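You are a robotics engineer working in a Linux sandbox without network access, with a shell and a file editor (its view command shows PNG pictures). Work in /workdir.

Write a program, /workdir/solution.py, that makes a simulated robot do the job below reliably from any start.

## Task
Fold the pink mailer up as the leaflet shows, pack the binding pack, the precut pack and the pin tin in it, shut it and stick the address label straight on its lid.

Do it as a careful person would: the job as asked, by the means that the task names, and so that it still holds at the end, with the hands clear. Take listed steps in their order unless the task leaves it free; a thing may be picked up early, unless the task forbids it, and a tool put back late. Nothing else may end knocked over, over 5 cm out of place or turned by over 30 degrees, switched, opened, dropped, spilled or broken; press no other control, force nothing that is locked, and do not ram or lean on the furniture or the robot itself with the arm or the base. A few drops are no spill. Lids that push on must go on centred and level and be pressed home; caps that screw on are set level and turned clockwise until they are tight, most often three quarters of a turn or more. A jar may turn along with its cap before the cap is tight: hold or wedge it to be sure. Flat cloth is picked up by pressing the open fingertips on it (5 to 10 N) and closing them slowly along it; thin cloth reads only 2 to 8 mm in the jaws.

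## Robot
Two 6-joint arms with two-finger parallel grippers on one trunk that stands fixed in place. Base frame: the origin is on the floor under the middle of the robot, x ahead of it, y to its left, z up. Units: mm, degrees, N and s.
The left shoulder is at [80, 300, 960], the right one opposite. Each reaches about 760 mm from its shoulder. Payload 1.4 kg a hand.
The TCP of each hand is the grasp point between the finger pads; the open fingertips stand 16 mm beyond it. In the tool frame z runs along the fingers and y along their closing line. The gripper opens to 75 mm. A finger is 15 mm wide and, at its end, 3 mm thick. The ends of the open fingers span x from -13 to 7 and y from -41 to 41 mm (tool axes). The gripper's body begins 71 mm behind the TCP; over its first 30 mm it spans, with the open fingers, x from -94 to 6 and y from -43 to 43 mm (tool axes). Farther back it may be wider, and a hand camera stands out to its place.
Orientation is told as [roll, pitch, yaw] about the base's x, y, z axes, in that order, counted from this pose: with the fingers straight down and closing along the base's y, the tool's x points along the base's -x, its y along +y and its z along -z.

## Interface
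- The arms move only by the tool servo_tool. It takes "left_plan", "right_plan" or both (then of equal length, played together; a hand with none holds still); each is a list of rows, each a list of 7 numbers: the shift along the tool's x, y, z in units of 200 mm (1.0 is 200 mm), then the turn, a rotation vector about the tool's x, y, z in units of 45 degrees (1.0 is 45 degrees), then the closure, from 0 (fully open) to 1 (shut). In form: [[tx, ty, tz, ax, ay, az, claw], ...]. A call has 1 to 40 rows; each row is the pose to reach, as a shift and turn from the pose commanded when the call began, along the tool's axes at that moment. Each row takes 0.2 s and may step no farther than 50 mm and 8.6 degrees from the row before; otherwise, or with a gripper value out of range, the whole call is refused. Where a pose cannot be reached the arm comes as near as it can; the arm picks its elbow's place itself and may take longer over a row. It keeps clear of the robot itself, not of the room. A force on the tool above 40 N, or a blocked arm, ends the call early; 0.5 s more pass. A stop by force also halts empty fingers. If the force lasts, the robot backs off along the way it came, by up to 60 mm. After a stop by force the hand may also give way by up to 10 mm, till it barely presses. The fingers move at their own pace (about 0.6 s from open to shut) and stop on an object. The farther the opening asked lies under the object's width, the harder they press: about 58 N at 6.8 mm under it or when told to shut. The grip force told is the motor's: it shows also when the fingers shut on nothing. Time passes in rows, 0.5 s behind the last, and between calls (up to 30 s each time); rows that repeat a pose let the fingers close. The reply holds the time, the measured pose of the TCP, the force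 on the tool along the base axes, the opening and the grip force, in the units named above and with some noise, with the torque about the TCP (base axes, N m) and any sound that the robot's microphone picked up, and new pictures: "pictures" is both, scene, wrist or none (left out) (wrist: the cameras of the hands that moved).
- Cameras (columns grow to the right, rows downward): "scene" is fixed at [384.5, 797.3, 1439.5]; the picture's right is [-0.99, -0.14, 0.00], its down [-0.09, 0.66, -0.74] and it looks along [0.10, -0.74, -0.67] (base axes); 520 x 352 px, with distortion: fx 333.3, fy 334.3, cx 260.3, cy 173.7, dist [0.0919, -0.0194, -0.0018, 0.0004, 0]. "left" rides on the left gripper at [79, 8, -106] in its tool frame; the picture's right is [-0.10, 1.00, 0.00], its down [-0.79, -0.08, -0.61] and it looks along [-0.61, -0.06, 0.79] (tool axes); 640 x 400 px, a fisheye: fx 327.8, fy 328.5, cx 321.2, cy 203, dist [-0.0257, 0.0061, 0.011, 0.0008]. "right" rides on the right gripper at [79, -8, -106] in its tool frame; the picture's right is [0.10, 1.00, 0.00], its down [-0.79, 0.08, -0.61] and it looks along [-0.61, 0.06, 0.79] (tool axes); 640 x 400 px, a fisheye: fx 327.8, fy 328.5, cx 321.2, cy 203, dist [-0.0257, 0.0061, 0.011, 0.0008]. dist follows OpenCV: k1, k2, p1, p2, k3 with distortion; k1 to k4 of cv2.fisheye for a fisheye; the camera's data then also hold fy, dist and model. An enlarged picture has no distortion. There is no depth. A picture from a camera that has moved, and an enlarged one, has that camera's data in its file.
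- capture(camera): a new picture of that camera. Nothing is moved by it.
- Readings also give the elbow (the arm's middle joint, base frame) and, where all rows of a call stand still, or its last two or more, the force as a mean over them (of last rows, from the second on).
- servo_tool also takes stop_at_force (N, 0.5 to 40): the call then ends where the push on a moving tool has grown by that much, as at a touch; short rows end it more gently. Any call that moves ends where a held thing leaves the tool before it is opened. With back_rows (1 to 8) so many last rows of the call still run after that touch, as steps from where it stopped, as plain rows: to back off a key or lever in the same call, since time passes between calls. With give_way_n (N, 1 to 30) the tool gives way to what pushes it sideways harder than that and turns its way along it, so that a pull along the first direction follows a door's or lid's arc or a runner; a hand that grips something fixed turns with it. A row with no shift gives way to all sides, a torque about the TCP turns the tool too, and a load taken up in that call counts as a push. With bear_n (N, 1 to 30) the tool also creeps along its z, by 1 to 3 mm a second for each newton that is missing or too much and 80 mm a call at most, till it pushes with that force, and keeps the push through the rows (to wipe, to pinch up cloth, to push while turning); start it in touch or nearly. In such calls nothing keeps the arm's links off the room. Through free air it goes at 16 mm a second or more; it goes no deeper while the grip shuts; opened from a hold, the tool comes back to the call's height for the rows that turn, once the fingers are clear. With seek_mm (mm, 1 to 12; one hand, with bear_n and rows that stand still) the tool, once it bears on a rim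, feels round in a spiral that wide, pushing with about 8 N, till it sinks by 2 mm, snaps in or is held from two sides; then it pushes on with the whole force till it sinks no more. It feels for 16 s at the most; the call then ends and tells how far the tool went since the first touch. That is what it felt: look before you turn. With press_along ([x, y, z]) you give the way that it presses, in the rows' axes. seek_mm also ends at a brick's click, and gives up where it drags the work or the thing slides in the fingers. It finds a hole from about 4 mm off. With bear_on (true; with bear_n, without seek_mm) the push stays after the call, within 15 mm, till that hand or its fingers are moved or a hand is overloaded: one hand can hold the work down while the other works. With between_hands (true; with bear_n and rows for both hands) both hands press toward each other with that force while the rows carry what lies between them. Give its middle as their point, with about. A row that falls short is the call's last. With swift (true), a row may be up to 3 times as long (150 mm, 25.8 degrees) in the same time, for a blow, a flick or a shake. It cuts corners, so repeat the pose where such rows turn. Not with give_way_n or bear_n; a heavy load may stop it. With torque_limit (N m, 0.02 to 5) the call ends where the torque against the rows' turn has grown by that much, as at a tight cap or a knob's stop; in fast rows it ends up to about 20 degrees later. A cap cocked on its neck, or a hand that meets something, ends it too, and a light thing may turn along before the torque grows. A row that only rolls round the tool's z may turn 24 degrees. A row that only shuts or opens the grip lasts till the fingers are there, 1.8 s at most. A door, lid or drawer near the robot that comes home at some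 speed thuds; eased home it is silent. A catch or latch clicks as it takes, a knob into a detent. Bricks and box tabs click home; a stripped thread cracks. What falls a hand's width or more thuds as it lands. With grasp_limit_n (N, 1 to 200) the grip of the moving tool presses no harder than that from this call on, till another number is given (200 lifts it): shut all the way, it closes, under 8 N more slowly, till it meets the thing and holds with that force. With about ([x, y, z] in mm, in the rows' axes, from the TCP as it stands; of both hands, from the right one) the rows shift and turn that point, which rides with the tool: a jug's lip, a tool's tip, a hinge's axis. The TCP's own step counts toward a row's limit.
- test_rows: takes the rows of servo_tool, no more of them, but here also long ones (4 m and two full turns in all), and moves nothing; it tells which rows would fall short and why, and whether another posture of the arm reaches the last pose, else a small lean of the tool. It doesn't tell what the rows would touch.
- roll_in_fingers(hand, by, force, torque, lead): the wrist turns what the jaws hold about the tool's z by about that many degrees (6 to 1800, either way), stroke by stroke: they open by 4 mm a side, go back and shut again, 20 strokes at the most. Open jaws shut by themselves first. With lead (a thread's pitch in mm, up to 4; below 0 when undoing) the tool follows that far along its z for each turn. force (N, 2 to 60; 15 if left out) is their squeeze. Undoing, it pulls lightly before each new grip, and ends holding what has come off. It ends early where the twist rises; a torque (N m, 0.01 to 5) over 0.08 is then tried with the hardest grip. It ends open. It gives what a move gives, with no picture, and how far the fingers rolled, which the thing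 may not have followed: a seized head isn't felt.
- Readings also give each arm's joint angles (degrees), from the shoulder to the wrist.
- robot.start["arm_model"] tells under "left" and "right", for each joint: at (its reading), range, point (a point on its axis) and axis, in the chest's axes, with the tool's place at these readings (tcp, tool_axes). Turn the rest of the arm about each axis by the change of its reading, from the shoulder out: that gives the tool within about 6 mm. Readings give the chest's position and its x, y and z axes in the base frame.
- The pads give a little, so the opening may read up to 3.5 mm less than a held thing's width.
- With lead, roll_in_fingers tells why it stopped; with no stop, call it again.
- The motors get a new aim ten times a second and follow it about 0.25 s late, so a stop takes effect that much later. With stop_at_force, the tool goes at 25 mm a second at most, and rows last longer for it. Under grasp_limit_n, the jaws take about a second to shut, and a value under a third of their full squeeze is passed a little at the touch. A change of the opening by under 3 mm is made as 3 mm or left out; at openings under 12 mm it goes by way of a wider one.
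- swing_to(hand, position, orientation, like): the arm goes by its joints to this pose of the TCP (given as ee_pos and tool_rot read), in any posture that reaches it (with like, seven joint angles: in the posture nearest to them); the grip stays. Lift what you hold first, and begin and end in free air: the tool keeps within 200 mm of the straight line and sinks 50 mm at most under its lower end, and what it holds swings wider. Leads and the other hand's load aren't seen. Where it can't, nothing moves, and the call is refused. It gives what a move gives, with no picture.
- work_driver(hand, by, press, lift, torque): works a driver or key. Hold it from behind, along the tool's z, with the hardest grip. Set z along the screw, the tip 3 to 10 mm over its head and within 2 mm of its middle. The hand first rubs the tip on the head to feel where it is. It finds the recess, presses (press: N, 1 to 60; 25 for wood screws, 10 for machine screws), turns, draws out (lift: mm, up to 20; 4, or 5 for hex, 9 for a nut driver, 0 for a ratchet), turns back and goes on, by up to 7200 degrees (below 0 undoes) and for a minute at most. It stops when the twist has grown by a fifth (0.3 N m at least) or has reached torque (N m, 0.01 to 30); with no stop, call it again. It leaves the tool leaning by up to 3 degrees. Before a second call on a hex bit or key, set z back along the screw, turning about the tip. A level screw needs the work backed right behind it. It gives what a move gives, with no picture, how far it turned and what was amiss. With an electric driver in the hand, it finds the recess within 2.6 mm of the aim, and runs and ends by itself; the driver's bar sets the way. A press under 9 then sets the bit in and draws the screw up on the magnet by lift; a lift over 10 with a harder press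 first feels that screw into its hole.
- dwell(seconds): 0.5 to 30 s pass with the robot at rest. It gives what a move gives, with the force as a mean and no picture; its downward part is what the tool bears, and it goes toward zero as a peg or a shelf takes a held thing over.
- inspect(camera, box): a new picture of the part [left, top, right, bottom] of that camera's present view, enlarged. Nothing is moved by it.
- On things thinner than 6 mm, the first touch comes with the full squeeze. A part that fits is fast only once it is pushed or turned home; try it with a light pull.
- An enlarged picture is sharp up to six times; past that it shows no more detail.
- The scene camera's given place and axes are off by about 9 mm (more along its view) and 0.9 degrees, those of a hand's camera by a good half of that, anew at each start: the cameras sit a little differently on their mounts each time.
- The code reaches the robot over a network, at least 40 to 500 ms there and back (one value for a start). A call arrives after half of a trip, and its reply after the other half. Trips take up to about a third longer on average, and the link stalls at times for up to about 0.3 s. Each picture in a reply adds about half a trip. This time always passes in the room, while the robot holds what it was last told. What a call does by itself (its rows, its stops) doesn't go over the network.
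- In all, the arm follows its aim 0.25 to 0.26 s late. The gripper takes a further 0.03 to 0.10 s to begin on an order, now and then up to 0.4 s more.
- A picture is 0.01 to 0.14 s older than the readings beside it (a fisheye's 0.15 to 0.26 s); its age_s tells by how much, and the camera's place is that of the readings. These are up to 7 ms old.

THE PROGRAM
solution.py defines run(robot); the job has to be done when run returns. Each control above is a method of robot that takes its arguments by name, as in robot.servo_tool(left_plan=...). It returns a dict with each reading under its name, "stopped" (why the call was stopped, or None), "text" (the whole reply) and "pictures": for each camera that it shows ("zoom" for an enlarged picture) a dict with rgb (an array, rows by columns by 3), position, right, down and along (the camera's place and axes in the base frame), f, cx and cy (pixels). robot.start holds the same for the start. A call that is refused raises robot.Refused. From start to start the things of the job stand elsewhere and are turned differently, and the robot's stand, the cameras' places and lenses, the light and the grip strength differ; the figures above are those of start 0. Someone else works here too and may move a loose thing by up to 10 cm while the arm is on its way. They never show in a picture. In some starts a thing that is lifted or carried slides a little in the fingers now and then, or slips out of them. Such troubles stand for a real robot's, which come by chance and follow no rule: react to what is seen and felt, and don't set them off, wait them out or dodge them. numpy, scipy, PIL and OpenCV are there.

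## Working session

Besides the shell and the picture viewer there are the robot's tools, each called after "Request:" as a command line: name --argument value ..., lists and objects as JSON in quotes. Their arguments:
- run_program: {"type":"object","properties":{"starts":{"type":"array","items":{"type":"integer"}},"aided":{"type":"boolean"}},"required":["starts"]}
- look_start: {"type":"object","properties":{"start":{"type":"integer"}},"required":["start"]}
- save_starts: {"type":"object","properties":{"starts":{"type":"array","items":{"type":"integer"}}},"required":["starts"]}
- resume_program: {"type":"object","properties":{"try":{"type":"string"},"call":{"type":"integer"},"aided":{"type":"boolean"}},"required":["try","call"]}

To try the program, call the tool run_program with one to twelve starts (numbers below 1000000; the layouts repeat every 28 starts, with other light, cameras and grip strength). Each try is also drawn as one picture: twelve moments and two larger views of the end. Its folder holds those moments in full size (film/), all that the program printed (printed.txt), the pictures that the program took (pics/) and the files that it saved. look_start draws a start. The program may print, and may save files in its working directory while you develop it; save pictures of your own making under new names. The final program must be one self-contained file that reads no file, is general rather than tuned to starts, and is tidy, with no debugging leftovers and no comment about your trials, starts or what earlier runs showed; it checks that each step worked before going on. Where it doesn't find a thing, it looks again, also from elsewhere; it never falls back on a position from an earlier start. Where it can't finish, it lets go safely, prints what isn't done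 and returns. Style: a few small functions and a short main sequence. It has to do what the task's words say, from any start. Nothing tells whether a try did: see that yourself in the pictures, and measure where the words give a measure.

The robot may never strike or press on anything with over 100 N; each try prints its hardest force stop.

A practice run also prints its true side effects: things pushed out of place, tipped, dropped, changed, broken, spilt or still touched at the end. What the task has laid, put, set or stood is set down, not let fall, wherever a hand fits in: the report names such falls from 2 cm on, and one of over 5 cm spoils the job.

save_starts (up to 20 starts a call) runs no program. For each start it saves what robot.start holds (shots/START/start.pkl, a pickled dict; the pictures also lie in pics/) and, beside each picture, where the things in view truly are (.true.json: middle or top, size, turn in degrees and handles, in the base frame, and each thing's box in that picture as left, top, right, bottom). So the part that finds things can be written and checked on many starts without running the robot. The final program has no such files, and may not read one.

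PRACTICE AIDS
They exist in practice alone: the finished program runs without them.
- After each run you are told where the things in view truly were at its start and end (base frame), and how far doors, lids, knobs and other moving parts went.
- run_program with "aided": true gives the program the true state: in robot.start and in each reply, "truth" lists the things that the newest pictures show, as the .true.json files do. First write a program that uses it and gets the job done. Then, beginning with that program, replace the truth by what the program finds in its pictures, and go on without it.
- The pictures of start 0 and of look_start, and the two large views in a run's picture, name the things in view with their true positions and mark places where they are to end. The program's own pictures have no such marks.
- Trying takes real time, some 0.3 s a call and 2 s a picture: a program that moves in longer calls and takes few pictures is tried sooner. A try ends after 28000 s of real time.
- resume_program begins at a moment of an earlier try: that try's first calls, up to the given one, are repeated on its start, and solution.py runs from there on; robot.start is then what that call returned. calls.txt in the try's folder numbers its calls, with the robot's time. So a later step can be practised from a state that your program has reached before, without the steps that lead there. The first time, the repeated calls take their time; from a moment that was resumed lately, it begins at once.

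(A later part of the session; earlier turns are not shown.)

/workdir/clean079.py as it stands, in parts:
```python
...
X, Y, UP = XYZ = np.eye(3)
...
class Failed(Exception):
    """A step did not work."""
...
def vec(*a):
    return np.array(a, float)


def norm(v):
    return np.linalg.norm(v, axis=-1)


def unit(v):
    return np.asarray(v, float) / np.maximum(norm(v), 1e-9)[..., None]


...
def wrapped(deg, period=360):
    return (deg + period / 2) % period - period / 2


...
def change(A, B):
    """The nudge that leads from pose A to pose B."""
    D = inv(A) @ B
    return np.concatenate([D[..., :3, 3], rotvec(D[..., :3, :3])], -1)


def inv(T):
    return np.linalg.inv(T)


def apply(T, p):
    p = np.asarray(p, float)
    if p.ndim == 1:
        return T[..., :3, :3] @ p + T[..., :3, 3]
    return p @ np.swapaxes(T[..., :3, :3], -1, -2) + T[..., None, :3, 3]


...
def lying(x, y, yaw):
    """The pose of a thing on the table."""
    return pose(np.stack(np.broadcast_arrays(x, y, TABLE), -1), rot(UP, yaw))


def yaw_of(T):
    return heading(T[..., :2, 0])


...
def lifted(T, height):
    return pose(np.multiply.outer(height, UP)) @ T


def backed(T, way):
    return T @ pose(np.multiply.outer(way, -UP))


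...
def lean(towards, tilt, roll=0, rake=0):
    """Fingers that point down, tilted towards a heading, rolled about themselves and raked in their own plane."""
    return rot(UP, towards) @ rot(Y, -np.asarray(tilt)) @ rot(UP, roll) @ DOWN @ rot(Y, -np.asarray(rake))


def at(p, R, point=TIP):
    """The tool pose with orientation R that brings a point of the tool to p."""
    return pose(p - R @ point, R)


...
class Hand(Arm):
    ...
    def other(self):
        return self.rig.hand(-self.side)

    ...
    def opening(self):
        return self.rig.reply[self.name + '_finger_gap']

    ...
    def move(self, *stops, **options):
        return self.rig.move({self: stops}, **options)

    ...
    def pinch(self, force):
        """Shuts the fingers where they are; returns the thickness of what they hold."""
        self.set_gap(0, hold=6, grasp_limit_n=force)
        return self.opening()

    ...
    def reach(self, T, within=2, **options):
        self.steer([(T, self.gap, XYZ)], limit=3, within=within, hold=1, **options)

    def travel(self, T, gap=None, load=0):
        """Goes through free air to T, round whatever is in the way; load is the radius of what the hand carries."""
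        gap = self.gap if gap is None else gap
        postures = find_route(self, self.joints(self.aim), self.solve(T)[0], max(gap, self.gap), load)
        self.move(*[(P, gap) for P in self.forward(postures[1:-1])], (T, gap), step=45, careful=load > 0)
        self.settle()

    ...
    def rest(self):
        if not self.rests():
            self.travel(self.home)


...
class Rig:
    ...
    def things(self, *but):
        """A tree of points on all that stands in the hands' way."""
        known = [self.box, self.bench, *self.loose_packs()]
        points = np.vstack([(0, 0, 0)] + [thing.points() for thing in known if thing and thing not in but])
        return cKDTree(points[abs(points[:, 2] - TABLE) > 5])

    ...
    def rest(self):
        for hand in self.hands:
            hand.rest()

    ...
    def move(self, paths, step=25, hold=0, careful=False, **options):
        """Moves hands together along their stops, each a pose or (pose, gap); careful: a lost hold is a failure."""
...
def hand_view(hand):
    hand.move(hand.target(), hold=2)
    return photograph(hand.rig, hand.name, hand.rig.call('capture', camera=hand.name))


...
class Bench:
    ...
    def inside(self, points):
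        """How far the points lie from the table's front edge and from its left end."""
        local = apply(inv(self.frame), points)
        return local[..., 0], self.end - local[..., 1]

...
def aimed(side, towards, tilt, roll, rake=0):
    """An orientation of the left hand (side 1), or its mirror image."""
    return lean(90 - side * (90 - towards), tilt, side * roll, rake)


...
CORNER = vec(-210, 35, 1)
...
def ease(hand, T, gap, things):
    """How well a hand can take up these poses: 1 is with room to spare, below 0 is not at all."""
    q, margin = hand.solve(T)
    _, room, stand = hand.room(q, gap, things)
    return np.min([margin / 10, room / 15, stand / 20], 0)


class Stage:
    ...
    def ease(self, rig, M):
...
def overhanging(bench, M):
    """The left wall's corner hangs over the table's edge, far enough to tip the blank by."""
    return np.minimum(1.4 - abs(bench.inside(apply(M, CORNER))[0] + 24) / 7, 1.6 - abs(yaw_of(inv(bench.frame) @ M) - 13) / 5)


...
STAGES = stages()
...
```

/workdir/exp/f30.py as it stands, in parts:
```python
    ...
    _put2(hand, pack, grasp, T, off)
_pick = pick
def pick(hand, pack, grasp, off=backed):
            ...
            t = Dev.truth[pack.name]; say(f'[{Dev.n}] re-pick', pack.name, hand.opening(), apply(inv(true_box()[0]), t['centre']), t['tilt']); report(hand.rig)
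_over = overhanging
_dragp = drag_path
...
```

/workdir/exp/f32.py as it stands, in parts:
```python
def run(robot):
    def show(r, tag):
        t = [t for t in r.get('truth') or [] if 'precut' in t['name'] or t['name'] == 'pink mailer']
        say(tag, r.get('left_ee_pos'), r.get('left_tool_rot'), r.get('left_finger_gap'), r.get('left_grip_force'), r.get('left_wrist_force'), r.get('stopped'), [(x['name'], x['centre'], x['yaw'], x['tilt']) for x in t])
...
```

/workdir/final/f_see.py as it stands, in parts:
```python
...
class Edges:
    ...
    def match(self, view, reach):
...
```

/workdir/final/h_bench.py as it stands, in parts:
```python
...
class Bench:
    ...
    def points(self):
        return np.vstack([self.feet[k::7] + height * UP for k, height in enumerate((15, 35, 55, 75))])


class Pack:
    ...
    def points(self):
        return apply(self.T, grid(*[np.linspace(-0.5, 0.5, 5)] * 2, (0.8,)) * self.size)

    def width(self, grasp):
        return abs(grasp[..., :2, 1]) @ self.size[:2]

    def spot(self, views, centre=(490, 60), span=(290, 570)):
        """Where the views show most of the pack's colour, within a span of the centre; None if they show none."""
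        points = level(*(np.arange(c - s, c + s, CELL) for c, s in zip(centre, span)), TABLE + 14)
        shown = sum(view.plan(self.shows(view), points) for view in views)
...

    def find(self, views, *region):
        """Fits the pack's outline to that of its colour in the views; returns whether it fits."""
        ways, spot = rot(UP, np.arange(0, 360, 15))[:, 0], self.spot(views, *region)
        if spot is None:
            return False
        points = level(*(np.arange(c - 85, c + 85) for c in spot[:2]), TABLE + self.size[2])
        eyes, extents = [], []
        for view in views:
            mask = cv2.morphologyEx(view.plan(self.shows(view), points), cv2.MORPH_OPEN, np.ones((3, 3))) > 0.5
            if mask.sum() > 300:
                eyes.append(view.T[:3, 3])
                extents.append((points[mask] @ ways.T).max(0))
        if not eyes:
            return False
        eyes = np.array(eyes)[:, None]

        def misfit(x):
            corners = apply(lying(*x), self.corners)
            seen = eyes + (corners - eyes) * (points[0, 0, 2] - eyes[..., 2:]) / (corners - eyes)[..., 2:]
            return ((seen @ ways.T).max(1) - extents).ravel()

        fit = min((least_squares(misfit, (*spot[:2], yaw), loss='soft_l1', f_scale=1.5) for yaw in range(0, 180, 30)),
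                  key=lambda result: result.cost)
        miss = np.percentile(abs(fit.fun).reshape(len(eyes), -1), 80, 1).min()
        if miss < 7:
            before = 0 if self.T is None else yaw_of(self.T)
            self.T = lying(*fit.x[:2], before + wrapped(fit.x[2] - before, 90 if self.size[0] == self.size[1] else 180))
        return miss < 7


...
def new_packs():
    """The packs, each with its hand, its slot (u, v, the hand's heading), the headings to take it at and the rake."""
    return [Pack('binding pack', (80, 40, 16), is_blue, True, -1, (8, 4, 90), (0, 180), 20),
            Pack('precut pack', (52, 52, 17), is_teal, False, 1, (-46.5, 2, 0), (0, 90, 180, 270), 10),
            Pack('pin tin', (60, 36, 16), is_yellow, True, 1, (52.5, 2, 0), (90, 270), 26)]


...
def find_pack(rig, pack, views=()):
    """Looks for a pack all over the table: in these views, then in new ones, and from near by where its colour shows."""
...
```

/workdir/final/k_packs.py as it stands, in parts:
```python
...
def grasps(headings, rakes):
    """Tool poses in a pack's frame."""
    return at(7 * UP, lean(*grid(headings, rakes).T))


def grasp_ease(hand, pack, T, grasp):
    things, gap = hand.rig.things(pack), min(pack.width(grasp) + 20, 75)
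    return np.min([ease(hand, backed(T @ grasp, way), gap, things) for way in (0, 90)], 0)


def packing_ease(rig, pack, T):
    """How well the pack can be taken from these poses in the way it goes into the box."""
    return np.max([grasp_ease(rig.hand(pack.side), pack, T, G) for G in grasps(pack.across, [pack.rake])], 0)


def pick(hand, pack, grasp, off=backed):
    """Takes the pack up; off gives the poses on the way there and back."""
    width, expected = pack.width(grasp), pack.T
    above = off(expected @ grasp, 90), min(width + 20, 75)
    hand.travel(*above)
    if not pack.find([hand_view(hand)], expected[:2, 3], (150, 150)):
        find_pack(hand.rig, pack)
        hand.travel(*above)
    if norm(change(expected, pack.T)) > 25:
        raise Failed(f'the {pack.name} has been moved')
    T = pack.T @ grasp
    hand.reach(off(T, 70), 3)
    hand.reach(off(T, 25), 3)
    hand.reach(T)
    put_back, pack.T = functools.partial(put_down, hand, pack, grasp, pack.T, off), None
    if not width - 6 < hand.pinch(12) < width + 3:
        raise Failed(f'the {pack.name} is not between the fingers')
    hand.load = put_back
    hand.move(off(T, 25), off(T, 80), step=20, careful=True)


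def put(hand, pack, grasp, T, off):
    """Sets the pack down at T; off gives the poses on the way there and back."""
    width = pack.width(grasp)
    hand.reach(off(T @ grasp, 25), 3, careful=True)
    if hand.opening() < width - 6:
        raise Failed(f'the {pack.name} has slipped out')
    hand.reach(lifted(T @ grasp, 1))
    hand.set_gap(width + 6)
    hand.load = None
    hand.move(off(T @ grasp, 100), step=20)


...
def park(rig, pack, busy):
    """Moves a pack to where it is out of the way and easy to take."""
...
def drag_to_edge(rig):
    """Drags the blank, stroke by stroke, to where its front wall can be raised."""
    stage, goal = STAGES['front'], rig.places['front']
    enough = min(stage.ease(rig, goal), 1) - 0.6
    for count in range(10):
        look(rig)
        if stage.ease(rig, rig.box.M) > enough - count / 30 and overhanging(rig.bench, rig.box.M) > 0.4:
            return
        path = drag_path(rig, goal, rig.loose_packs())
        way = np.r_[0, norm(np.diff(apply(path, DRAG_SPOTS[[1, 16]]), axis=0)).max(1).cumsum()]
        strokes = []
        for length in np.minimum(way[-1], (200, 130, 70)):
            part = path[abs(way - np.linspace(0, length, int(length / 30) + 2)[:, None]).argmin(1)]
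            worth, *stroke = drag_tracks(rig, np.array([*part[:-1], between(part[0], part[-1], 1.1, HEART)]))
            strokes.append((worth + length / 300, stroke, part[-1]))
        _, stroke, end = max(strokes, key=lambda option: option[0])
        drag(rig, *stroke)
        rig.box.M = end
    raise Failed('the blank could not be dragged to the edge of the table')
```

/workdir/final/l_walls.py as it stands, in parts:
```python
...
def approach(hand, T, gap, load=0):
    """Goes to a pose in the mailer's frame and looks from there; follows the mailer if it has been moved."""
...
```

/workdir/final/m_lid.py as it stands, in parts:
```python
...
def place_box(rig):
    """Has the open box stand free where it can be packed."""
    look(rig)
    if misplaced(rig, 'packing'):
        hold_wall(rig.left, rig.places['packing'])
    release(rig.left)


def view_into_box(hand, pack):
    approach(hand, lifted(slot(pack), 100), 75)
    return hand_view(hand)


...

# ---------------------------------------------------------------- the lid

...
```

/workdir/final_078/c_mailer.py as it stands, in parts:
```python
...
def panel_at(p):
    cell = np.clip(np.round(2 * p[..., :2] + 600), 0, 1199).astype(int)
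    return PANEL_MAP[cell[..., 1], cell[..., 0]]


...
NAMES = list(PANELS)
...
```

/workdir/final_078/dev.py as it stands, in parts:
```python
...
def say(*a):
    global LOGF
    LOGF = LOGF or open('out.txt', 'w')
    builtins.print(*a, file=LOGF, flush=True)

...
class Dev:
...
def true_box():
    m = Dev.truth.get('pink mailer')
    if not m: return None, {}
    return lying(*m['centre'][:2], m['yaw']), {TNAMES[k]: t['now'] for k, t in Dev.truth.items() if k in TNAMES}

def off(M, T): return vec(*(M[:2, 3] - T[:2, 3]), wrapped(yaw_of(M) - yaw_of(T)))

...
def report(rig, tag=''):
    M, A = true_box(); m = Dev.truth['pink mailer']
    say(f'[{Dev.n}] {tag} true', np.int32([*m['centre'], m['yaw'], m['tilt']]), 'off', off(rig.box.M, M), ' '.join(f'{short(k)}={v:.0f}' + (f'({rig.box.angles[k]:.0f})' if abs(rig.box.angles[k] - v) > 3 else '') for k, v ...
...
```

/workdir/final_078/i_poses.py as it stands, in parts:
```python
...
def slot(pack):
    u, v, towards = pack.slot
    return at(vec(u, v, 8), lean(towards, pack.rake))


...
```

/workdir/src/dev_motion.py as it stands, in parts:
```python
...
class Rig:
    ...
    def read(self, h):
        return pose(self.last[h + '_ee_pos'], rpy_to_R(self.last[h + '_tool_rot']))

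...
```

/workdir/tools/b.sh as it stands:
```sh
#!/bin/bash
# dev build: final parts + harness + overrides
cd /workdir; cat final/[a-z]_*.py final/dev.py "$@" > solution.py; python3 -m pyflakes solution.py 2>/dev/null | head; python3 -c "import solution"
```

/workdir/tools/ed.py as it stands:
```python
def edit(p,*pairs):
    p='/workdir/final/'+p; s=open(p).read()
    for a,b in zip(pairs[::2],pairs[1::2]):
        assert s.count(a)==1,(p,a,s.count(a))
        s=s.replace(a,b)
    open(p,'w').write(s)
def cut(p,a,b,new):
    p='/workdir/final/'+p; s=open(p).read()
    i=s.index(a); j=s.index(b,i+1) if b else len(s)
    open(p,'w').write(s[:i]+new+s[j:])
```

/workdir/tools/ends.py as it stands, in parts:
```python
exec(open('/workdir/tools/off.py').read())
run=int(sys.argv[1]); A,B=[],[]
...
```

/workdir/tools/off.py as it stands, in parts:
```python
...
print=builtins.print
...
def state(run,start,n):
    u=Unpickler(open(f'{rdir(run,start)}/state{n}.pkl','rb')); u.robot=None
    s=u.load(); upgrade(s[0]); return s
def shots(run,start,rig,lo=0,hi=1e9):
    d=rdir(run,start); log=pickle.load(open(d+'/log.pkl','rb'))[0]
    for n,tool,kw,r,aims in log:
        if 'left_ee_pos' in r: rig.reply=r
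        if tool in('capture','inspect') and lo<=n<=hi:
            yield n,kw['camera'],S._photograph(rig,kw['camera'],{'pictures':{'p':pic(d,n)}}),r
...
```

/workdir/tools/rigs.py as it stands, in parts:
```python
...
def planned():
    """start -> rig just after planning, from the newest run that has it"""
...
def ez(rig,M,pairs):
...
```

```bash
cd /workdir && grep -h "put " runs/077_*/out.txt | head -60; cat runs/080_*/out.txt | head -70
```

```text
[165] put pin tin left [580 360 -59] true [575.0, 372.0, 748.0] 0 in box [-239.7  272.3    8. ]
[205] put precut pack left [460 480 119] true [456.0, 484.0, 748.0] 0 in box [-389.3  206.5    8. ]
[618] put binding pack right [390  47  17] true [394.0, 54.0, 750.0] 0 in box [ 6.4  6.3 10. ]
[652] put pin tin left [ 400    3 -162] true [403.0, 13.0, 750.0] 0 in box [48.1  1.4 10. ]
[680] put precut pack left [371  97  17] true [372.0, 107.0, 750.0] 0 in box [-50.9   2.7  10. ]
[164] put pin tin left [500 340  29] true [485.0, 349.0, 748.0] 0 in box [-477.9    1.4    8. ]
[186] put precut pack left [480 440 -30] true [462.0, 451.0, 748.0] 0 in box [-577.5  -30.5    8. ]
[620] put binding pack right [452 -34   9] true [436.0, -27.0, 750.0] 0 in box [ 7.2  0.8 10. ]
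[654] put pin tin left [456 -77   9] true [445.0, -72.0, 750.0] 0 in box [53.1  1.8 10. ]
[684] put precut pack left [441  19 -80] true [427.0, 25.0, 750.0] 0 in box [-45.5   0.9  10. ]
[166] put binding pack right [ 360 -460 -120] true [359.0, -456.0, 748.0] 0 in box [-406.3 -259.9    8. ]
[189] put precut pack left [480 520   0] true [470.0, 528.0, 748.0] 0 in box [334.6 397.1   8. ]
[604] put binding pack right [ 433  -37 -167] true [427.0, -32.0, 750.0] 0 in box [ 6.2  4.7 10. ]
[636] put pin tin left [439 -81  12] true [434.0, -76.0, 750.0] 0 in box [50.7  1.6 10. ]
[667] put precut pack left [ 418   15 -168] true [412.0, 19.0, 750.0] 0 in box [-46.8   1.6  10. ]
[162] put binding pack right [ 320 -420  -90] true [329.0, -419.0, 748.0] 0 in box [333.1 144.4   8. ]
[184] put pin tin left [500 420  90] true [494.0, 427.0, 748.0] 0 in box [-471.8 -163.9    8. ]
[205] put precut pack left [320 440 119] true [316.0, 442.0, 748.0] 0 in box [-390.2 -322.8    8. ]
[718] put binding pack right [379  59  20] true [382.0, 67.0, 750.0] 0 in box [ 7.2  4.7 10. ]
[747] put pin tin left [392  16  20] true [394.0, 25.0, 750.0] 0 in box [50.7  0.9 10. ]
[776] put precut pack left [358 109 -69] true [359.0, 114.0, 750.0] 0 in box [-44.9   0.1  10. ]
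[165] put binding pack right [ 380 -340    0] true [398.0, -340.0, 748.0] 0 in box [ 371.5 -201.9    8. ]
[187] put pin tin left [580 480 -30] true [584.0, 492.0, 748.0] 0 in box [-304.   318.3    8. ]
[207] put precut pack left [380 480 -59] true [384.0, 486.0, 748.0] 0 in box [-383.1  134.5    8. ]
[633] put binding pack right [389 -32   7] true [404.0, -29.0, 750.0] 0 in box [ 8.   6.9 10. ]
[664] put pin tin left [ 393  -75 -172] true [403.0, -72.0, 750.0] 0 in box [50.5 -0.  10. ]
[690] put precut pack left [ 382   20 -172] true [391.0, 25.0, 750.0] 0 in box [-47.2   1.6  10. ]
[165] put binding pack right [ 560 -380  -59] true [573.0, -373.0, 748.0] 0 in box [387.5  49.    8. ]
[189] put pin tin left [440 500 -30] true [434.0, 507.0, 748.0] 0 in box [-502.9   80.4    8. ]
[209] put precut pack left [480 320 -59] true [480.0, 323.0, 748.0] 0 in box [-313.5   90.5    8. ]
[646] put binding pack right [434 -23   9] true [440.0, -19.0, 750.0] 0 in box [ 6.  5. 10.]
[676] put pin tin left [ 438  -65 -170] true [446.0, -62.0, 750.0] 0 in box [49.4  3.5 10. ]
[704] put precut pack left [423  30 -81] true [429.0, 32.0, 750.0] 0 in box [-46.2   3.1  10. ]
[164] put binding pack right [ 600 -340  -30] true [587.0, -352.0, 748.0] 0 in box [467.7 233.3   8. ]
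[190] put pin tin left [580 500 -59] true [582.0, 489.0, 748.0] 0 in box [-353.9   53.6    8. ]
[213] put precut pack left [460 500 -30] true [456.0, 501.0, 748.0] 0 in box [-341.   -69.4    8. ]
[656] put binding pack right [440   1  12] true [435.0, -5.0, 750.0] 0 in box [ 5.5  2.  10. ]
[689] put pin tin left [ 446  -41 -167] true [447.0, -46.0, 750.0] 0 in box [48.6  3.8 10. ]
[716] put precut pack left [ 428   55 -168] true [430.0, 48.0, 750.0] 0 in box [-46.9   5.   10. ]
[168] put binding pack right [ 500 -360    0] true [484.0, -371.0, 748.0] 0 in box [309.3 170.9   8. ]
[190] put pin tin left [480 440 -30] true [474.0, 436.0, 748.0] 0 in box [-455.1  -87.9    8. ]
[209] put precut pack left [320 440 119] true [317.0, 437.0, 748.0] 0 in box [-407.5 -237.6    8. ]
[642] put binding pack right [389  -9   9] true [376.0, -14.0, 750.0] 0 in box [ 6.5  3.1 10. ]
[671] put pin tin left [ 393  -53 -170] true [383.0, -59.0, 750.0] 0 in box [52.   3.8 10. ]
[699] put precut pack left [377  43 -80] true [367.0, 39.0, 750.0] 0 in box [-47.2   1.6  10. ]
[175] put binding pack right [ 600 -300    0] true [589.0, -308.0, 748.0] 0 in box [401. 171.   8.]
[198] put pin tin left [560 540 -30] true [549.0, 541.0, 748.0] 0 in box [-448.5  145.9    8. ]
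[219] put precut pack left [440 540  90] true [434.0, 539.0, 748.0] 0 in box [-448.5   30.8    8. ]
[659] put binding pack right [421 -49  12] true [408.0, -50.0, 750.0] 0 in box [ 6.7  2.7 10. ]
[689] put pin tin left [ 429  -91 -168] true [414.0, -92.0, 750.0] 0 in box [49.  -0.2 10. ]
[716] put precut pack left [408   4  11] true [396.0, 2.0, 750.0] 0 in box [-46.7   1.7  10. ]
[167] put binding pack right [ 500 -360   90] true [516.0, -346.0, 748.0] 0 in box [444.5 137.3   8. ]
[189] put pin tin left [420 460 119] true [406.0, 472.0, 748.0] 0 in box [-363.8  -29.5    8. ]
[211] put precut pack left [480 540 -30] true [455.0, 560.0, 748.0] 0 in box [-455.    13.3    8. ]
[665] put binding pack right [ 389  -11 -170] true [395.0, 0.0, 750.0] 0 in box [ 7.7  7.6 10. ]
[695] put pin tin left [395 -55   9] true [399.0, -40.0, 750.0] 0 in box [47.7  3.2 10. ]
[724] put precut pack left [ 378   41 -170] true [380.0, 55.0, 750.0] 0 in box [-49.2   4.3  10. ]
[168] put binding pack right [ 340 -500   59] true [332.0, -508.0, 748.0] 0 in box [419.7 -42.4   8. ]
[192] put pin tin left [580 380  59] true [581.0, 381.0, 748.0] 0 in box [-490.4  112.4    8. ]
[212] put precut pack left [340 440 -30] true [339.0, 440.0, 748.0] 0 in box [-523.8 -134.5    8. ]
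resumed (0, -77, '/workdir/runs/077_start31/state588.pkl')
[589] look 110/0.89 true [ 439  105  741 -102    0] off [-1.5 -6.6 -1.6] lid=-38
[613] look 239/0.94 true [388  59 741 -71   0] off [-2.7 -4.9 -1.1] lid=-38
   [615] *** {'heard': 'thud'}
[618] test drop binding pack [ 7.3  2.8 10. ] -91.0 0
   [618] !!! test drop ['stow:2003', 'put:2495']
[627] look 167/0.96 true [388  59 741 -71   0] off [-3.7 -4.9 -1.2] lid=-38
[628] look 167/0.95 true [388  59 741 -71   0] off [-3.7 -4.8 -1.3] lid=-38
[633] look 221/0.91 true [388  59 741 -71   0] off [-2.6 -4.6 -1.1] lid=-38
[647] re-pick binding pack 39.0 [ 6.6  0.9 86. ] 1
[647]  true [388  59 741 -71   0] off [-2.6 -4.6 -1.1] lid=-39
[652] look 236/0.94 true [388  59 741 -71   0] off [-2.7 -4.9 -1.1] lid=-39
[658] put binding pack right [391  47  17] true [392.0, 53.0, 750.0] 0 in box [ 7.   1.8 10. ]
[663] look 218/0.93 true [388  59 741 -71   0] off [-2.7 -4.8 -1.1] lid=-39
== 9 pack the binding pack done: call 665 t=1351 cpu=2 mem=130
[666] look 125/0.91 true [388  59 741 -71   0] off [-3.7 -4.8 -1.3] lid=-39
[685] look 185/0.82 true [388  59 741 -71   0] off [-4.4 -5.5 -1.4] lid=-39
[690] test drop pin tin [48.7 -3.  10. ] -92.0 0
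   [690] !!! test drop ['stow:2003', 'put:2495']
[699] look 165/0.96 true [388  59 741 -71   0] off [-3.6 -4.9 -1.3] lid=-39
[700] look 171/0.98 true [388  59 741 -71   0] off [-3.7 -4.8 -1.2] lid=-39
[706] look 207/0.86 true [388  59 741 -71   0] off [-4.  -5.1 -1.3] lid=-39
[722] re-pick pin tin 59.5 [44.6 -1.9 85. ] 1
[722]  true [386  58 741 -72   0] off [-2.  -4.1 -0.3] lid=-39
[727] look 189/0.83 true [386  58 741 -72   0] off [-3.2 -4.3 -0.8] lid=-39
[733] put pin tin left [400   4  17] true [402.0, 16.0, 750.0] 0 in box [44.9  2.2 10. ]
[738] look 208/0.86 true [386  58 741 -72   0] off [-3.4 -4.6 -0.8] lid=-39
== 10 pack the pin tin done: call 740 t=1472 cpu=3 mem=132
[741] look 146/0.97 true [386  58 741 -72   0] off [-3.3 -4.2 -0.9] lid=-39
[757] look 242/0.89 true [386  58 741 -72   0] off [-2.9 -4.9 -0.9] lid=-39
   [759] *** {'heard': 'thud'}
[762] test drop precut pack [-54.8   6.2  10. ] 1.0 0
   [762] !!! test drop ['stow:2003', 'put:2495']
[771] look 170/0.98 true [386  58 741 -72   0] off [-3.  -4.4 -0.8] lid=-39
[772] look 167/0.97 true [386  58 741 -72   0] off [-3.  -4.4 -0.8] lid=-39
[778] look 252/0.88 true [386  58 741 -72   0] off [-3.2 -5.  -1. ] lid=-39
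[793] re-pick precut pack 50.6 [-57.9   3.   90. ] 1
[793]  true [387  59 741 -72   0] off [-4.2 -6.  -1. ] lid=-39
[798] look 239/0.84 true [387  59 741 -72   0] off [-3.1 -5.2 -1.9] lid=-39
[804] put precut pack left [372  98  16] true [372.0, 115.0, 750.0] 0 in box [-57.9   3.   10. ]
[809] look 242/0.86 true [387  59 741 -72   0] off [-3.1 -4.8 -1.9] lid=-39
== 11 pack the precut pack done: call 811 t=1584 cpu=4 mem=135
[812] look 128/0.97 true [387  59 741 -72   0] off [-3.4 -3.8 -1.8] lid=-39
[817] look 279/0.86 true [387  59 741 -72   0] off [-2.  -4.1 -1.6] lid=-39
[830] look 157/0.86 true [388  59 741 -72   0] off [-3.7 -4.4 -1.6] lid=-39
[841] look 112/0.77 true [387  54 741 -73   0] off [-3.  -2.5 -0.4] lid=14
[857] peek wrap_flap true [387  53 741 -73   0] off [-3.  -1.5 -0.4] lid=15 tuck=112(45)
[862] look 50/0.76 true [387  53 741 -73   0] off [-1.3 -4.8 -0.5] lid=14 tuck=68
== 12 fold the tuck done: call 862 t=1698 cpu=7 mem=136
[869] look 69/0.73 true [390  47 741 -73   0] off [-3.6 -4.7 -0.8] lid=-8 tuck=68
[883] peek wrap_flap true [390  47 742 -72   0] off [-3.6 -4.7 -1.8] lid=-8 tuck=68 rw=150(45)
[888] look 108/0.78 true [390  48 741 -73   0] off [-3.5 -5.2 -0.7] lid=-8 tuck=68 rw=91
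== 13 fold the right wing done: call 888 t=1766 cpu=9 mem=136
== 14 make room for the left wing done: call 893 t=1781 cpu=9 mem=136
[894] look 74/0.84 true [432 -49 742 -76   0] off [-5.3 -4.7 -1.2] lid=-8 tuck=68 rw=91
[899] look 184/0.82 true [433 -49 742 -76   0] off [-5.9 -4.3 -1.2] lid=-8 tuck=68 rw=91
[911] look 83/0.74 true [433 -50 741 -76   0] off [-5.  -4.9 -1.1] lid=-8 tuck=68 rw=91
[927] peek wrap_flap true [434 -51 741 -77   0] off [-6.  -3.9 -0.1] lw=155(45) lid=-8 tuck=68 rw=91
[935] look 259/0.80 true [435 -51 741 -77   0] off [-5.7 -4.6 -0.8] lw=92(89) lid=-8 tuck=68 rw=91
== 15 fold the left wing done: call 935 t=1868 cpu=12 mem=157
[942] look 278/0.94 true [435 -51 741 -77   0] off [-5.4 -5.  -0.8] lw=92 lid=-8 tuck=68 rw=91
[948] look 129/0.76 true [435 -51 741 -77   0] off [-4.7 -5.1 -1.1] lw=92 lid=-8 tuck=68 rw=91
[957] look 119/0.79 true [435 -51 741 -77   0] off [-3.9 -5.4 -0.9] lw=92 lid=-8 tuck=68 rw=91
[979] peek hook_lid true [435 -51 741 -77   0] off [-3.9 -5.4 -0.9] lw=92 lid=71(45) tuck=121(69) rw=91
   [1001] !!! the lid does not go home ['shut:2110']
[1012] look 115/0.93 true [436 -51 741 -77   0] off [-6.  -5.3 -1.2] lw=92 lid=80(92) tuck=98(90) rw=91
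[1015] look 124/1.00 true [436 -51 741 -77   0] off [-5.6 -4.3 -1. ] lw=92 lid=80 tuck=98(87) rw=91
[1021] look 228/0.95 true [436 -51 741 -77   0] off [-5.5 -4.4 -1.1] lw=92 lid=80 tuck=98(90) rw=91
   [1037] !!! the lid does not go home ['shut:2110']
[1046] look 115/0.94 true [436 -51 741 -77   0] off [-5.9 -5.2 -1.2] lw=92 lid=80(91) tuck=97(90) rw=91
```

```bash
cd /workdir && tools/b.sh exp/f30.py && cat > /tmp/a1.py <<'E'
exec(open('/workdir/tools/rigs.py').read())
R=planned()
for st,rig in R.items():
    g=rig.places['front']; S_=STAGES['front']
    M=rig.places['packing']
    print(st, st%28, 'edge %.0f'%rig.bench.edge[0], 'ease %.2f over %.2f'%(S_.ease(rig,g), overhanging(rig.bench,g)), 'corner %.0f yaw %.0f'%(rig.bench.inside(apply(g,CORNER))[0], yaw_of(inv(rig.bench.frame)@g)), '|', ez(rig,M,[(at(vec(-20,0,130),aimed(1,0,0,0)),None),(None,at(vec(20,0,130),aimed(-1,0,0,0))),(None,at(vec(0,10,130),lean(90,0)))]))
E
python3 /tmp/a1.py
```

```text
0 0 edge 290 ease 0.69 over 0.69 corner -26 yaw 8 | l13/99 | r19/99 | r4/99
1 1 edge 201 ease 1.32 over 1.32 corner -23 yaw 13 | l1/97 | r13/99 | r-7/81
2 2 edge 299 ease 1.32 over 1.32 corner -23 yaw 12 | l-11/80 | r14/99 | r-3/89
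3 3 edge 247 ease 1.35 over 1.35 corner -24 yaw 14 | l-9/79 | r18/99 | r1/94
4 4 edge 304 ease 1.31 over 1.31 corner -25 yaw 14 | l-10/80 | r14/99 | r-1/90
5 5 edge 361 ease 1.20 over 1.20 corner -25 yaw 13 | l-13/78 | r10/99 | r-10/79
6 6 edge 295 ease 1.26 over 1.26 corner -24 yaw 15 | l-2/91 | r19/99 | r0/94
7 7 edge 241 ease 1.20 over 1.20 corner -23 yaw 12 | l26/99 | r7/99 | r-10/77
8 8 edge 306 ease 1.14 over 1.14 corner -22 yaw 14 | l-10/81 | r13/99 | r-4/88
9 9 edge 185 ease 1.36 over 1.36 corner -24 yaw 12 | l19/99 | r24/99 | r19/99
10 10 edge 248 ease 1.31 over 1.31 corner -25 yaw 14 | l12/99 | r9/99 | r-9/79
11 11 edge 292 ease 1.00 over 1.00 corner -23 yaw 10 | l-9/77 | r15/99 | r1/93
12 12 edge 290 ease 1.17 over 1.17 corner -23 yaw 11 | l-6/84 | r19/99 | r7/99
13 13 edge 310 ease 1.30 over 1.30 corner -25 yaw 13 | l-11/79 | r11/99 | r-8/83
14 14 edge 254 ease 1.20 over 1.20 corner -23 yaw 11 | l-12/79 | r17/99 | r9/99
15 15 edge 344 ease 1.21 over 1.21 corner -25 yaw 14 | l-10/78 | r17/99 | r-1/87
16 16 edge 247 ease 1.33 over 1.33 corner -24 yaw 13 | l-4/85 | r16/99 | r-1/93
17 17 edge 352 ease 1.35 over 1.35 corner -24 yaw 12 | l-10/80 | r13/99 | r-2/93
18 18 edge 264 ease 1.20 over 1.20 corner -25 yaw 12 | l1/98 | r15/99 | r7/99
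19 19 edge 312 ease 1.10 over 1.13 corner -26 yaw 12 | l-10/80 | r13/99 | r1/99
20 20 edge 251 ease 1.19 over 1.19 corner -23 yaw 11 | l14/99 | r8/99 | r-11/79
21 21 edge 253 ease 1.28 over 1.28 corner -23 yaw 14 | l23/99 | r1/99 | r-13/79
22 22 edge 298 ease 1.21 over 1.21 corner -23 yaw 15 | l-9/79 | r19/99 | r1/98
23 23 edge 263 ease 1.19 over 1.19 corner -25 yaw 14 | l-0/99 | r11/99 | r-10/81
24 24 edge 255 ease 1.20 over 1.20 corner -25 yaw 13 | l-6/84 | r16/99 | r7/99
25 25 edge 346 ease 1.33 over 1.33 corner -24 yaw 13 | l-10/80 | r15/99 | r-1/94
26 26 edge 203 ease 1.34 over 1.34 corner -24 yaw 12 | l10/99 | r21/99 | r15/99
27 27 edge 303 ease 1.20 over 1.20 corner -24 yaw 15 | l-10/80 | r16/99 | r-3/85
29 1 edge 201 ease 1.33 over 1.33 corner -23 yaw 13 | l-2/91 | r11/99 | r-8/80
30 2 edge 298 ease 1.21 over 1.21 corner -23 yaw 12 | l15/99 | r15/99 | r6/99
31 3 edge 248 ease 1.31 over 1.31 corner -25 yaw 14 | l21/99 | r4/99 | r-13/79
33 5 edge 362 ease 1.19 over 1.19 corner -25 yaw 14 | l-12/79 | r7/99 | r-10/78
36 8 edge 306 ease 1.07 over 1.07 corner -26 yaw 13 | l-11/80 | r13/99 | r-3/89
38 10 edge 247 ease 1.35 over 1.35 corner -24 yaw 14 | l22/99 | r2/98 | r-15/78
40 12 edge 290 ease 1.17 over 1.17 corner -23 yaw 11 | l9/99 | r20/99 | r12/99
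42 14 edge 255 ease 1.20 over 1.20 corner -23 yaw 11 | l-8/80 | r16/99 | r8/99
43 15 edge 344 ease 1.20 over 1.20 corner -25 yaw 14 | l1/95 | r11/99 | r-6/79
44 16 edge 248 ease 1.32 over 1.32 corner -25 yaw 14 | l20/99 | r9/99 | r-7/81
45 17 edge 352 ease 1.36 over 1.36 corner -24 yaw 12 | l7/99 | r2/99 | r-16/80
46 18 edge 262 ease 1.34 over 1.34 corner -24 yaw 12 | l13/99 | r12/99 | r3/99
47 19 edge 312 ease 0.89 over 0.89 corner -26 yaw 9 | l-10/81 | r14/99 | r3/99
50 22 edge 298 ease 1.20 over 1.20 corner -23 yaw 15 | l13/99 | r20/99 | r7/99
52 24 edge 255 ease 1.18 over 1.18 corner -22 yaw 13 | l13/99 | r10/99 | r-10/80
53 25 edge 347 ease 1.20 over 1.20 corner -25 yaw 13 | l8/99 | r3/99 | r-14/81
54 26 edge 204 ease 1.21 over 1.21 corner -25 yaw 12 | l13/99 | r16/99 | r8/99
```

```bash
cd /workdir && cat > /tmp/e1.py <<'E'
exec(open('tools/ed.py').read())
edit('h_bench.py',
'''    def find(self, views, *region):
        """Fits the pack's outline to that of its colour in the views; returns whether it fits."""
''','''    def find(self, views, *region, screened=False):
        """Fits the pack's outline to that of its colour; returns whether it fits. screened: its near side may be hidden."""
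''',
'''        eyes = np.array(eyes)[:, None]
''','''        eyes = np.array(eyes)[:, None]
        shown = unit((spot - eyes)[:, 0] * (1, 1, 0)) @ ways.T > (-0.3 if screened else -2)
''',
'''            return ((seen @ ways.T).max(1) - extents).ravel()
''','''            return (shown * ((seen @ ways.T).max(1) - extents)).ravel()
''')
E
python3 /tmp/e1.py && tools/b.sh exp/f30.py && cat > /tmp/a2.py <<'E'
exec(open('/workdir/tools/off.py').read())
import re
rows={}
for d in sorted(glob.glob('/workdir/runs/07[1-7]_start*')+glob.glob('/workdir/runs/08*_start*')):
    run=int(d.split('/')[-1][:3]); st=int(d.split('start')[1])
    if not os.path.exists(d+'/out.txt'): continue
    for line in open(d+'/out.txt'):
        m=re.match(r'== \d+ pack the (.*) done: call (\d+)',line)
        if not m: continue
        name,n=m[1],int(m[2])
        rig,_,_,truth,_=state(run,st,n)
        pack=[p for p in new_packs() if p.name==name][0]
        try: _,cam,v,r=list(shots(run,st,rig,n-1,n))[-1]
        except Exception as e: print(run,st,name,'x',e); continue
        t=truth[name]; mb=truth['pink mailer']; M=lying(*mb['centre'][:2],mb['yaw'])
        T=inv(M)@lying(*t['centre'][:2],t['yaw'])
        out=[]
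        for scr in (False,True):
            pack.T=None
            ok=pack.find([v],rig.box.M[:2,3],(90,90),screened=scr)
            if ok:
                F=inv(rig.box.M)@pack.T; out+= [*(F[:2,3]-T[:2,3]), wrapped(yaw_of(F)-yaw_of(T),90 if name[:3]=='pre' else 180)]
            else: out+=[np.nan]*3
        rows.setdefault(name,[]).append(out+[*T[:2,3],wrapped(yaw_of(T),90)])
for k,a in rows.items():
    a=np.array(a); print(k,len(a),'nan',np.isnan(a).sum(0)[[0,3]]); print(' mean',np.nanmean(a,0),'\n std',np.nanstd(a,0),'\n min',np.nanmin(a,0),'\n max',np.nanmax(a,0))
E
python3 /tmp/a2.py
```

```text
binding pack 34 nan [0 0]
 mean [ 0.05  2.03 -0.59  0.13  1.88 -0.55  7.12  5.34  0.15] 
 std [0.83 0.98 0.57 0.82 1.02 0.59 1.19 2.25 0.65] 
 min [-1.58  0.15 -1.9  -1.41  0.07 -1.61  4.39  0.75 -1.  ] 
 max [ 1.6   3.73  0.75  1.75  3.97  1.34  9.21 12.18  2.  ]
pin tin 34 nan [1 0]
 mean [ 4.73  0.01 -0.31  3.07 -0.26 -0.57 49.99  1.81 -0.38] 
 std [1.78 1.22 1.68 1.42 1.06 1.13 2.78 1.17 1.14] 
 min [ 1.96 -2.55 -4.37  0.95 -2.5  -2.61 43.91 -1.38 -2.  ] 
 max [ 8.64  2.85  4.27  5.27  1.96  2.35 57.48  3.8   1.  ]
precut pack 34 nan [0 0]
 mean [  4.15  -0.41  -1.24   4.89  -0.56  -0.87 -47.6    2.39   0.03] 
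 std [1.99 1.02 1.14 0.86 1.01 1.   2.27 1.25 1.58] 
 min [  1.04  -2.47  -3.13   3.07  -2.61  -2.24 -57.89   0.11  -3.  ] 
 max [ 10.71   2.     1.14   7.07   1.8    1.91 -44.94   5.04   3.  ]
```

```bash
cd /workdir && cat > /tmp/e2.py <<'E'
exec(open('tools/ed.py').read())
edit('h_bench.py',
'''                extents.append((points[mask] @ ways.T).max(0))
''','''                extents.append((points[mask] @ ways.T).max(0) - 2 * screened)
''')
edit('i_poses.py','return at(vec(u, v, 8), lean(towards, pack.rake))','return at(vec(u, v, 5), lean(towards, pack.rake))')
edit('k_packs.py','return at(7 * UP, lean(','return at(4 * UP, lean(',
"overhanging(rig.bench, rig.box.M) > 0.4:","overhanging(rig.bench, rig.box.M) > 0.1:")
cut('k_packs.py','def pick(','def put(','''def take_up(hand, pack, grasp, off):
    """Takes the pack up; off gives the poses on the way there and back."""
    width, T = pack.width(grasp), pack.T @ grasp
    hand.reach(off(T, 70), 3)
    hand.reach(off(T, 25), 3)
    hand.reach(T)
    put_back, pack.T = functools.partial(put_down, hand, pack, grasp, pack.T, off), None
    if not width - 6 < hand.pinch(15) < width + 3:
        raise Failed(f'the {pack.name} is not between the fingers')
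    hand.load = put_back
    hand.move(off(T, 25), off(T, 80), step=20, careful=True)


def pick(hand, pack, grasp):
    """Takes the pack up from the table, after a last look at it."""
    expected = pack.T
    above = backed(expected @ grasp, 90), pack.gap(grasp)
    hand.travel(*above)
    if not pack.find([hand_view(hand)], expected[:2, 3], (150, 150)):
        find_pack(hand.rig, pack)
        hand.travel(*above)
    if norm(change(expected, pack.T)) > 25:
        raise Failed(f'the {pack.name} has been moved')
    take_up(hand, pack, grasp, backed)


''')
edit('k_packs.py','''    things, gap = hand.rig.things(pack), min(pack.width(grasp) + 20, 75)
    return np.min([ease(hand, backed(T @ grasp, way), gap, things) for way in (0, 90)], 0)
''','''    things = hand.rig.things(pack)
    return np.min([ease(hand, backed(T @ grasp, way), pack.gap(grasp), things) for way in (0, 90)], 0)
''')
edit('h_bench.py','''        return abs(grasp[..., :2, 1]) @ self.size[:2]
''','''        return abs(grasp[..., :2, 1]) @ self.size[:2]

    def gap(self, grasp):
        return min(self.width(grasp) + 20, 75)
''')
cut('m_lid.py','def view_into_box(','# ---------------------------------------------------------------- the lid','''def find_in_box(hand, pack):
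    approach(hand, lifted(slot(pack), 100), 75)
    return pack.find([hand_view(hand)], hand.rig.box.M[:2, 3], (90, 90), screened=True)


def seated(box, pack):
    """Whether the pack lies in its slot, clear of the walls that the lid's flaps go down along."""
    u, v, _ = apply(inv(box.M), pack.points()).T
    return abs(u - pack.slot[0]).max() < pack.size[1] / 2 + 10 and abs(u).max() < 79 and -52 < v.min() < v.max() < 62


def fetch(hand, pack):
    """Takes the pack up as it goes into its slot, from the table or from a wrong place in the box; returns the grasp."""
    rig = hand.rig
    boxed = NAMES[panel_at(apply(inv(rig.box.M), pack.T[:3, 3]))] == 'floor'
    if not boxed and packing_ease(rig, pack, pack.T) < 0.2:
        park(rig, pack, rig.box.points())
        hand.other.rest()
    grasp = max(grasps(pack.across, [pack.rake]), key=lambda G: grasp_ease(hand, pack, pack.T, G))
    if boxed:
        hand.travel(lifted(pack.T @ grasp, 90), pack.gap(grasp))
        take_up(hand, pack, grasp, lifted)
    else:
        pick(hand, pack, grasp)
    return grasp


def stow(rig, pack):
    """Sets a pack down in its slot in the box."""
    hand, box = rig.hand(pack.side), rig.box
    place_box(rig)
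    hand.other.rest()
    if pack.T is None and not find_in_box(hand, pack):
        find_pack(rig, pack)
    if not seated(box, pack):
        grasp = fetch(hand, pack)
        approach(hand, lifted(slot(pack), 98), 0, 45)
        put(hand, pack, grasp, box.M @ slot(pack) @ inv(grasp), lifted)
        if not (find_in_box(hand, pack) and seated(box, pack)):
            pack.T = None
            raise Failed(f'the {pack.name} does not lie in its slot')
    pack.T = None


''')
E
python3 /tmp/e2.py && sed -n 1,62p final/k_packs.py && grep -n "def panel_at" -A12 final/c_mailer.py; cat tools/ed.py
```

```text
# ---------------------------------------------------------------- moving the packs

def grasps(headings, rakes):
    """Tool poses in a pack's frame."""
    return at(4 * UP, lean(*grid(headings, rakes).T))


def grasp_ease(hand, pack, T, grasp):
    things = hand.rig.things(pack)
    return np.min([ease(hand, backed(T @ grasp, way), pack.gap(grasp), things) for way in (0, 90)], 0)


def packing_ease(rig, pack, T):
    """How well the pack can be taken from these poses in the way it goes into the box."""
    return np.max([grasp_ease(rig.hand(pack.side), pack, T, G) for G in grasps(pack.across, [pack.rake])], 0)


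def take_up(hand, pack, grasp, off):
    """Takes the pack up; off gives the poses on the way there and back."""
    width, T = pack.width(grasp), pack.T @ grasp
    hand.reach(off(T, 70), 3)
    hand.reach(off(T, 25), 3)
    hand.reach(T)
    put_back, pack.T = functools.partial(put_down, hand, pack, grasp, pack.T, off), None
    if not width - 6 < hand.pinch(15) < width + 3:
        raise Failed(f'the {pack.name} is not between the fingers')
    hand.load = put_back
    hand.move(off(T, 25), off(T, 80), step=20, careful=True)


def pick(hand, pack, grasp):
    """Takes the pack up from the table, after a last look at it."""
    expected = pack.T
    above = backed(expected @ grasp, 90), pack.gap(grasp)
    hand.travel(*above)
    if not pack.find([hand_view(hand)], expected[:2, 3], (150, 150)):
        find_pack(hand.rig, pack)
        hand.travel(*above)
    if norm(change(expected, pack.T)) > 25:
        raise Failed(f'the {pack.name} has been moved')
    take_up(hand, pack, grasp, backed)


def put(hand, pack, grasp, T, off):
    """Sets the pack down at T; off gives the poses on the way there and back."""
    width = pack.width(grasp)
    hand.reach(off(T @ grasp, 25), 3, careful=True)
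    if hand.opening() < width - 6:
        raise Failed(f'the {pack.name} has slipped out')
    hand.reach(lifted(T @ grasp, 1))
    hand.set_gap(width + 6)
    hand.load = None
    hand.move(off(T @ grasp, 100), step=20)


def put_down(hand, pack, grasp, T, off=backed):
    """Carries the pack to T, sets it down and sees how it lies."""
    hand.travel(off(T @ grasp, 80), load=45)
    put(hand, pack, grasp, T, off)
    pack.T = T
38:def panel_at(p):
39-    cell = np.clip(np.round(2 * p[..., :2] + 600), 0, 1199).astype(int)
40-    return PANEL_MAP[cell[..., 1], cell[..., 0]]
41-
42-
43-def rim_points(spacing=5):
44-    """Points along all panels' edges: their panel, their place and the way out of the panel."""
45-    rows = []
46-    for k, panel in enumerate(PANELS.values()):
47-        corners = np.array(panel[3], float)
48-        turning = np.sign(cv2.contourArea(np.float32(corners), True))
49-        for a, b in zip(corners, np.roll(corners, -1, 0)):
50-            n = int(norm(b - a) / spacing)
def edit(p,*pairs):
    p='/workdir/final/'+p; s=open(p).read()
    for a,b in zip(pairs[::2],pairs[1::2]):
        assert s.count(a)==1,(p,a,s.count(a))
        s=s.replace(a,b)
    open(p,'w').write(s)
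def cut(p,a,b,new):
    p='/workdir/final/'+p; s=open(p).read()
    i=s.index(a); j=s.index(b,i+1) if b else len(s)
    open(p,'w').write(s[:i]+new+s[j:])
```

```bash
cd /workdir && cat exp/f31.py; cat > exp/f31.py <<'E'
SHIFT = {'binding pack': (16, 0, -40), 'pin tin': (0, 0, -40), 'precut pack': (-9, 0, -40)}
E
python3 - <<'E'
s=open('/workdir/exp/f30.py').read()
a=s.index('_pick = pick'); b=s.index('_over = overhanging')
s=s[:a]+'''_take_up = take_up
def take_up(hand, pack, grasp, off):
    try: _take_up(hand, pack, grasp, off)
    finally:
        if off is lifted:
            t = Dev.truth[pack.name]; say(f'[{Dev.n}] re-pick', pack.name, hand.opening(), apply(inv(true_box()[0]), t['centre']), t['tilt']); report(hand.rig)
_fib = find_in_box
def find_in_box(hand, pack):
    ok = _fib(hand, pack); t = Dev.truth[pack.name]
    say(f'[{Dev.n}] in box', pack.name, ok, *([change(hand.rig.box.M, pack.T)[[0, 1, 5]], seated(hand.rig.box, pack)] if ok else []), 'true', apply(inv(true_box()[0]), t['centre']), t['tilt'])
    return ok
'''+s[b:]
open('/workdir/exp/f30.py','w').write(s)
E
tools/b.sh exp/f30.py exp/f31.py
```

```text
SHIFT = {'binding pack': (0, 0, 0), 'precut pack': (-4, 6, 0), 'pin tin': (0, -6, 0)}
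```

Request:
resume_program --try "077_start31" --call 588 --aided true

```text
start 31: the program ran to its end; ended at 2144 s after 475 calls; force stops 0; side effects: swap binding was dropped, not set down; binding pack was let fall 6 cm into its place; precut pack was let fall 5 cm into its place; pin tin was let fall 4 cm into its place; picture: runs/084_start31/film.png
truly, at the start (base frame, mm): pink mailer middle [418.0, 45.0, 741.0], turned -67.0 degrees; binding pack middle [386.0, -327.0, 748.0], turned -99.0 degrees; pink mailer inside top [422.0, 47.0, 742.0], turned -67.0 degrees; precut pack middle [388.0, 339.0, 748.0], turned -50.0 degrees; pin tin middle [493.0, 286.0, 748.0], turned -81.0 degrees; address label middle [609.0, -232.0, 815.0], turned -79.0 degrees; pink mailer left wall top middle [357.0, 191.0, 741.0], turned to 0.0 degrees (shut 90.0, open 0.0); pink mailer left outer wall middle [370.0, 160.0, 741.0], turned to -0.0 degrees (shut 90.0, open 0.0); pink mailer left inner wall middle [344.0, 221.0, 741.0], turned to 0.0 degrees (shut 90.0, open 0.0); pink mailer left front ear middle [292.0, 119.0, 741.0], turned to -0.0 degrees (shut 90.0, open 0.0); pink mailer left back ear middle [454.0, 187.0, 741.0], turned to 0.0 degrees (shut 90.0, open 0.0); pink mailer right front ear middle [382.0, -97.0, 741.0], turned to -0.0 degrees (shut 90.0, open 0.0); pink mailer front wall middle [336.0, 10.0, 741.0], turned to 0.0 degrees (shut 90.0, open 0.0); pink mailer back wall middle [501.0, 80.0, 741.0], turned to -0.0 degrees (shut 90.0, open 0.0); pink mailer left lid wing middle [541.0, 215.0, 741.0], turned to 0.0 degrees (shut 90.0, open 0.0); pink mailer right outer wall middle [466.0, -70.0, 741.0], turned to -0.0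 degrees (shut 90.0, open 0.0)
truly, at the end (base frame, mm): address label middle [435.0, -57.0, 802.0], turned -77.0 degrees; cone pin middle [410.0, -575.0, 784.0], turned -90.0 degrees; cone pin middle [455.0, -575.0, 784.0], turned -90.0 degrees
truly, parts that move: pink mailer left wall top turns from 90 (shut) to 0 (open) degrees: 0 at the start, 0 to 89 on the way, 88.6 at the end; pink mailer left outer wall turns from 90 (shut) to 0 (open) degrees: -0 at the start, -0 to 90.4 on the way, 89.6 at the end; pink mailer left inner wall turns from 90 (shut) to 0 (open) degrees: 0 at the start, 0 to 91.4 on the way, 90.7 at the end; pink mailer left front ear turns from 90 (shut) to 0 (open) degrees: -0 at the start, -0 to 90.1 on the way, 90.1 at the end; pink mailer left back ear turns from 90 (shut) to 0 (open) degrees: 0 at the start, 0 to 90 on the way, 89.5 at the end; pink mailer right front ear turns from 90 (shut) to 0 (open) degrees: -0 at the start, -0 to 89.5 on the way, 89.5 at the end; pink mailer front wall turns from 90 (shut) to 0 (open) degrees: 0 at the start, 0 to 89.6 on the way, 89.3 at the end; pink mailer back wall turns from 90 (shut) to 0 (open) degrees: -0 at the start, -0 to 91.2 on the way, 91 at the end
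```

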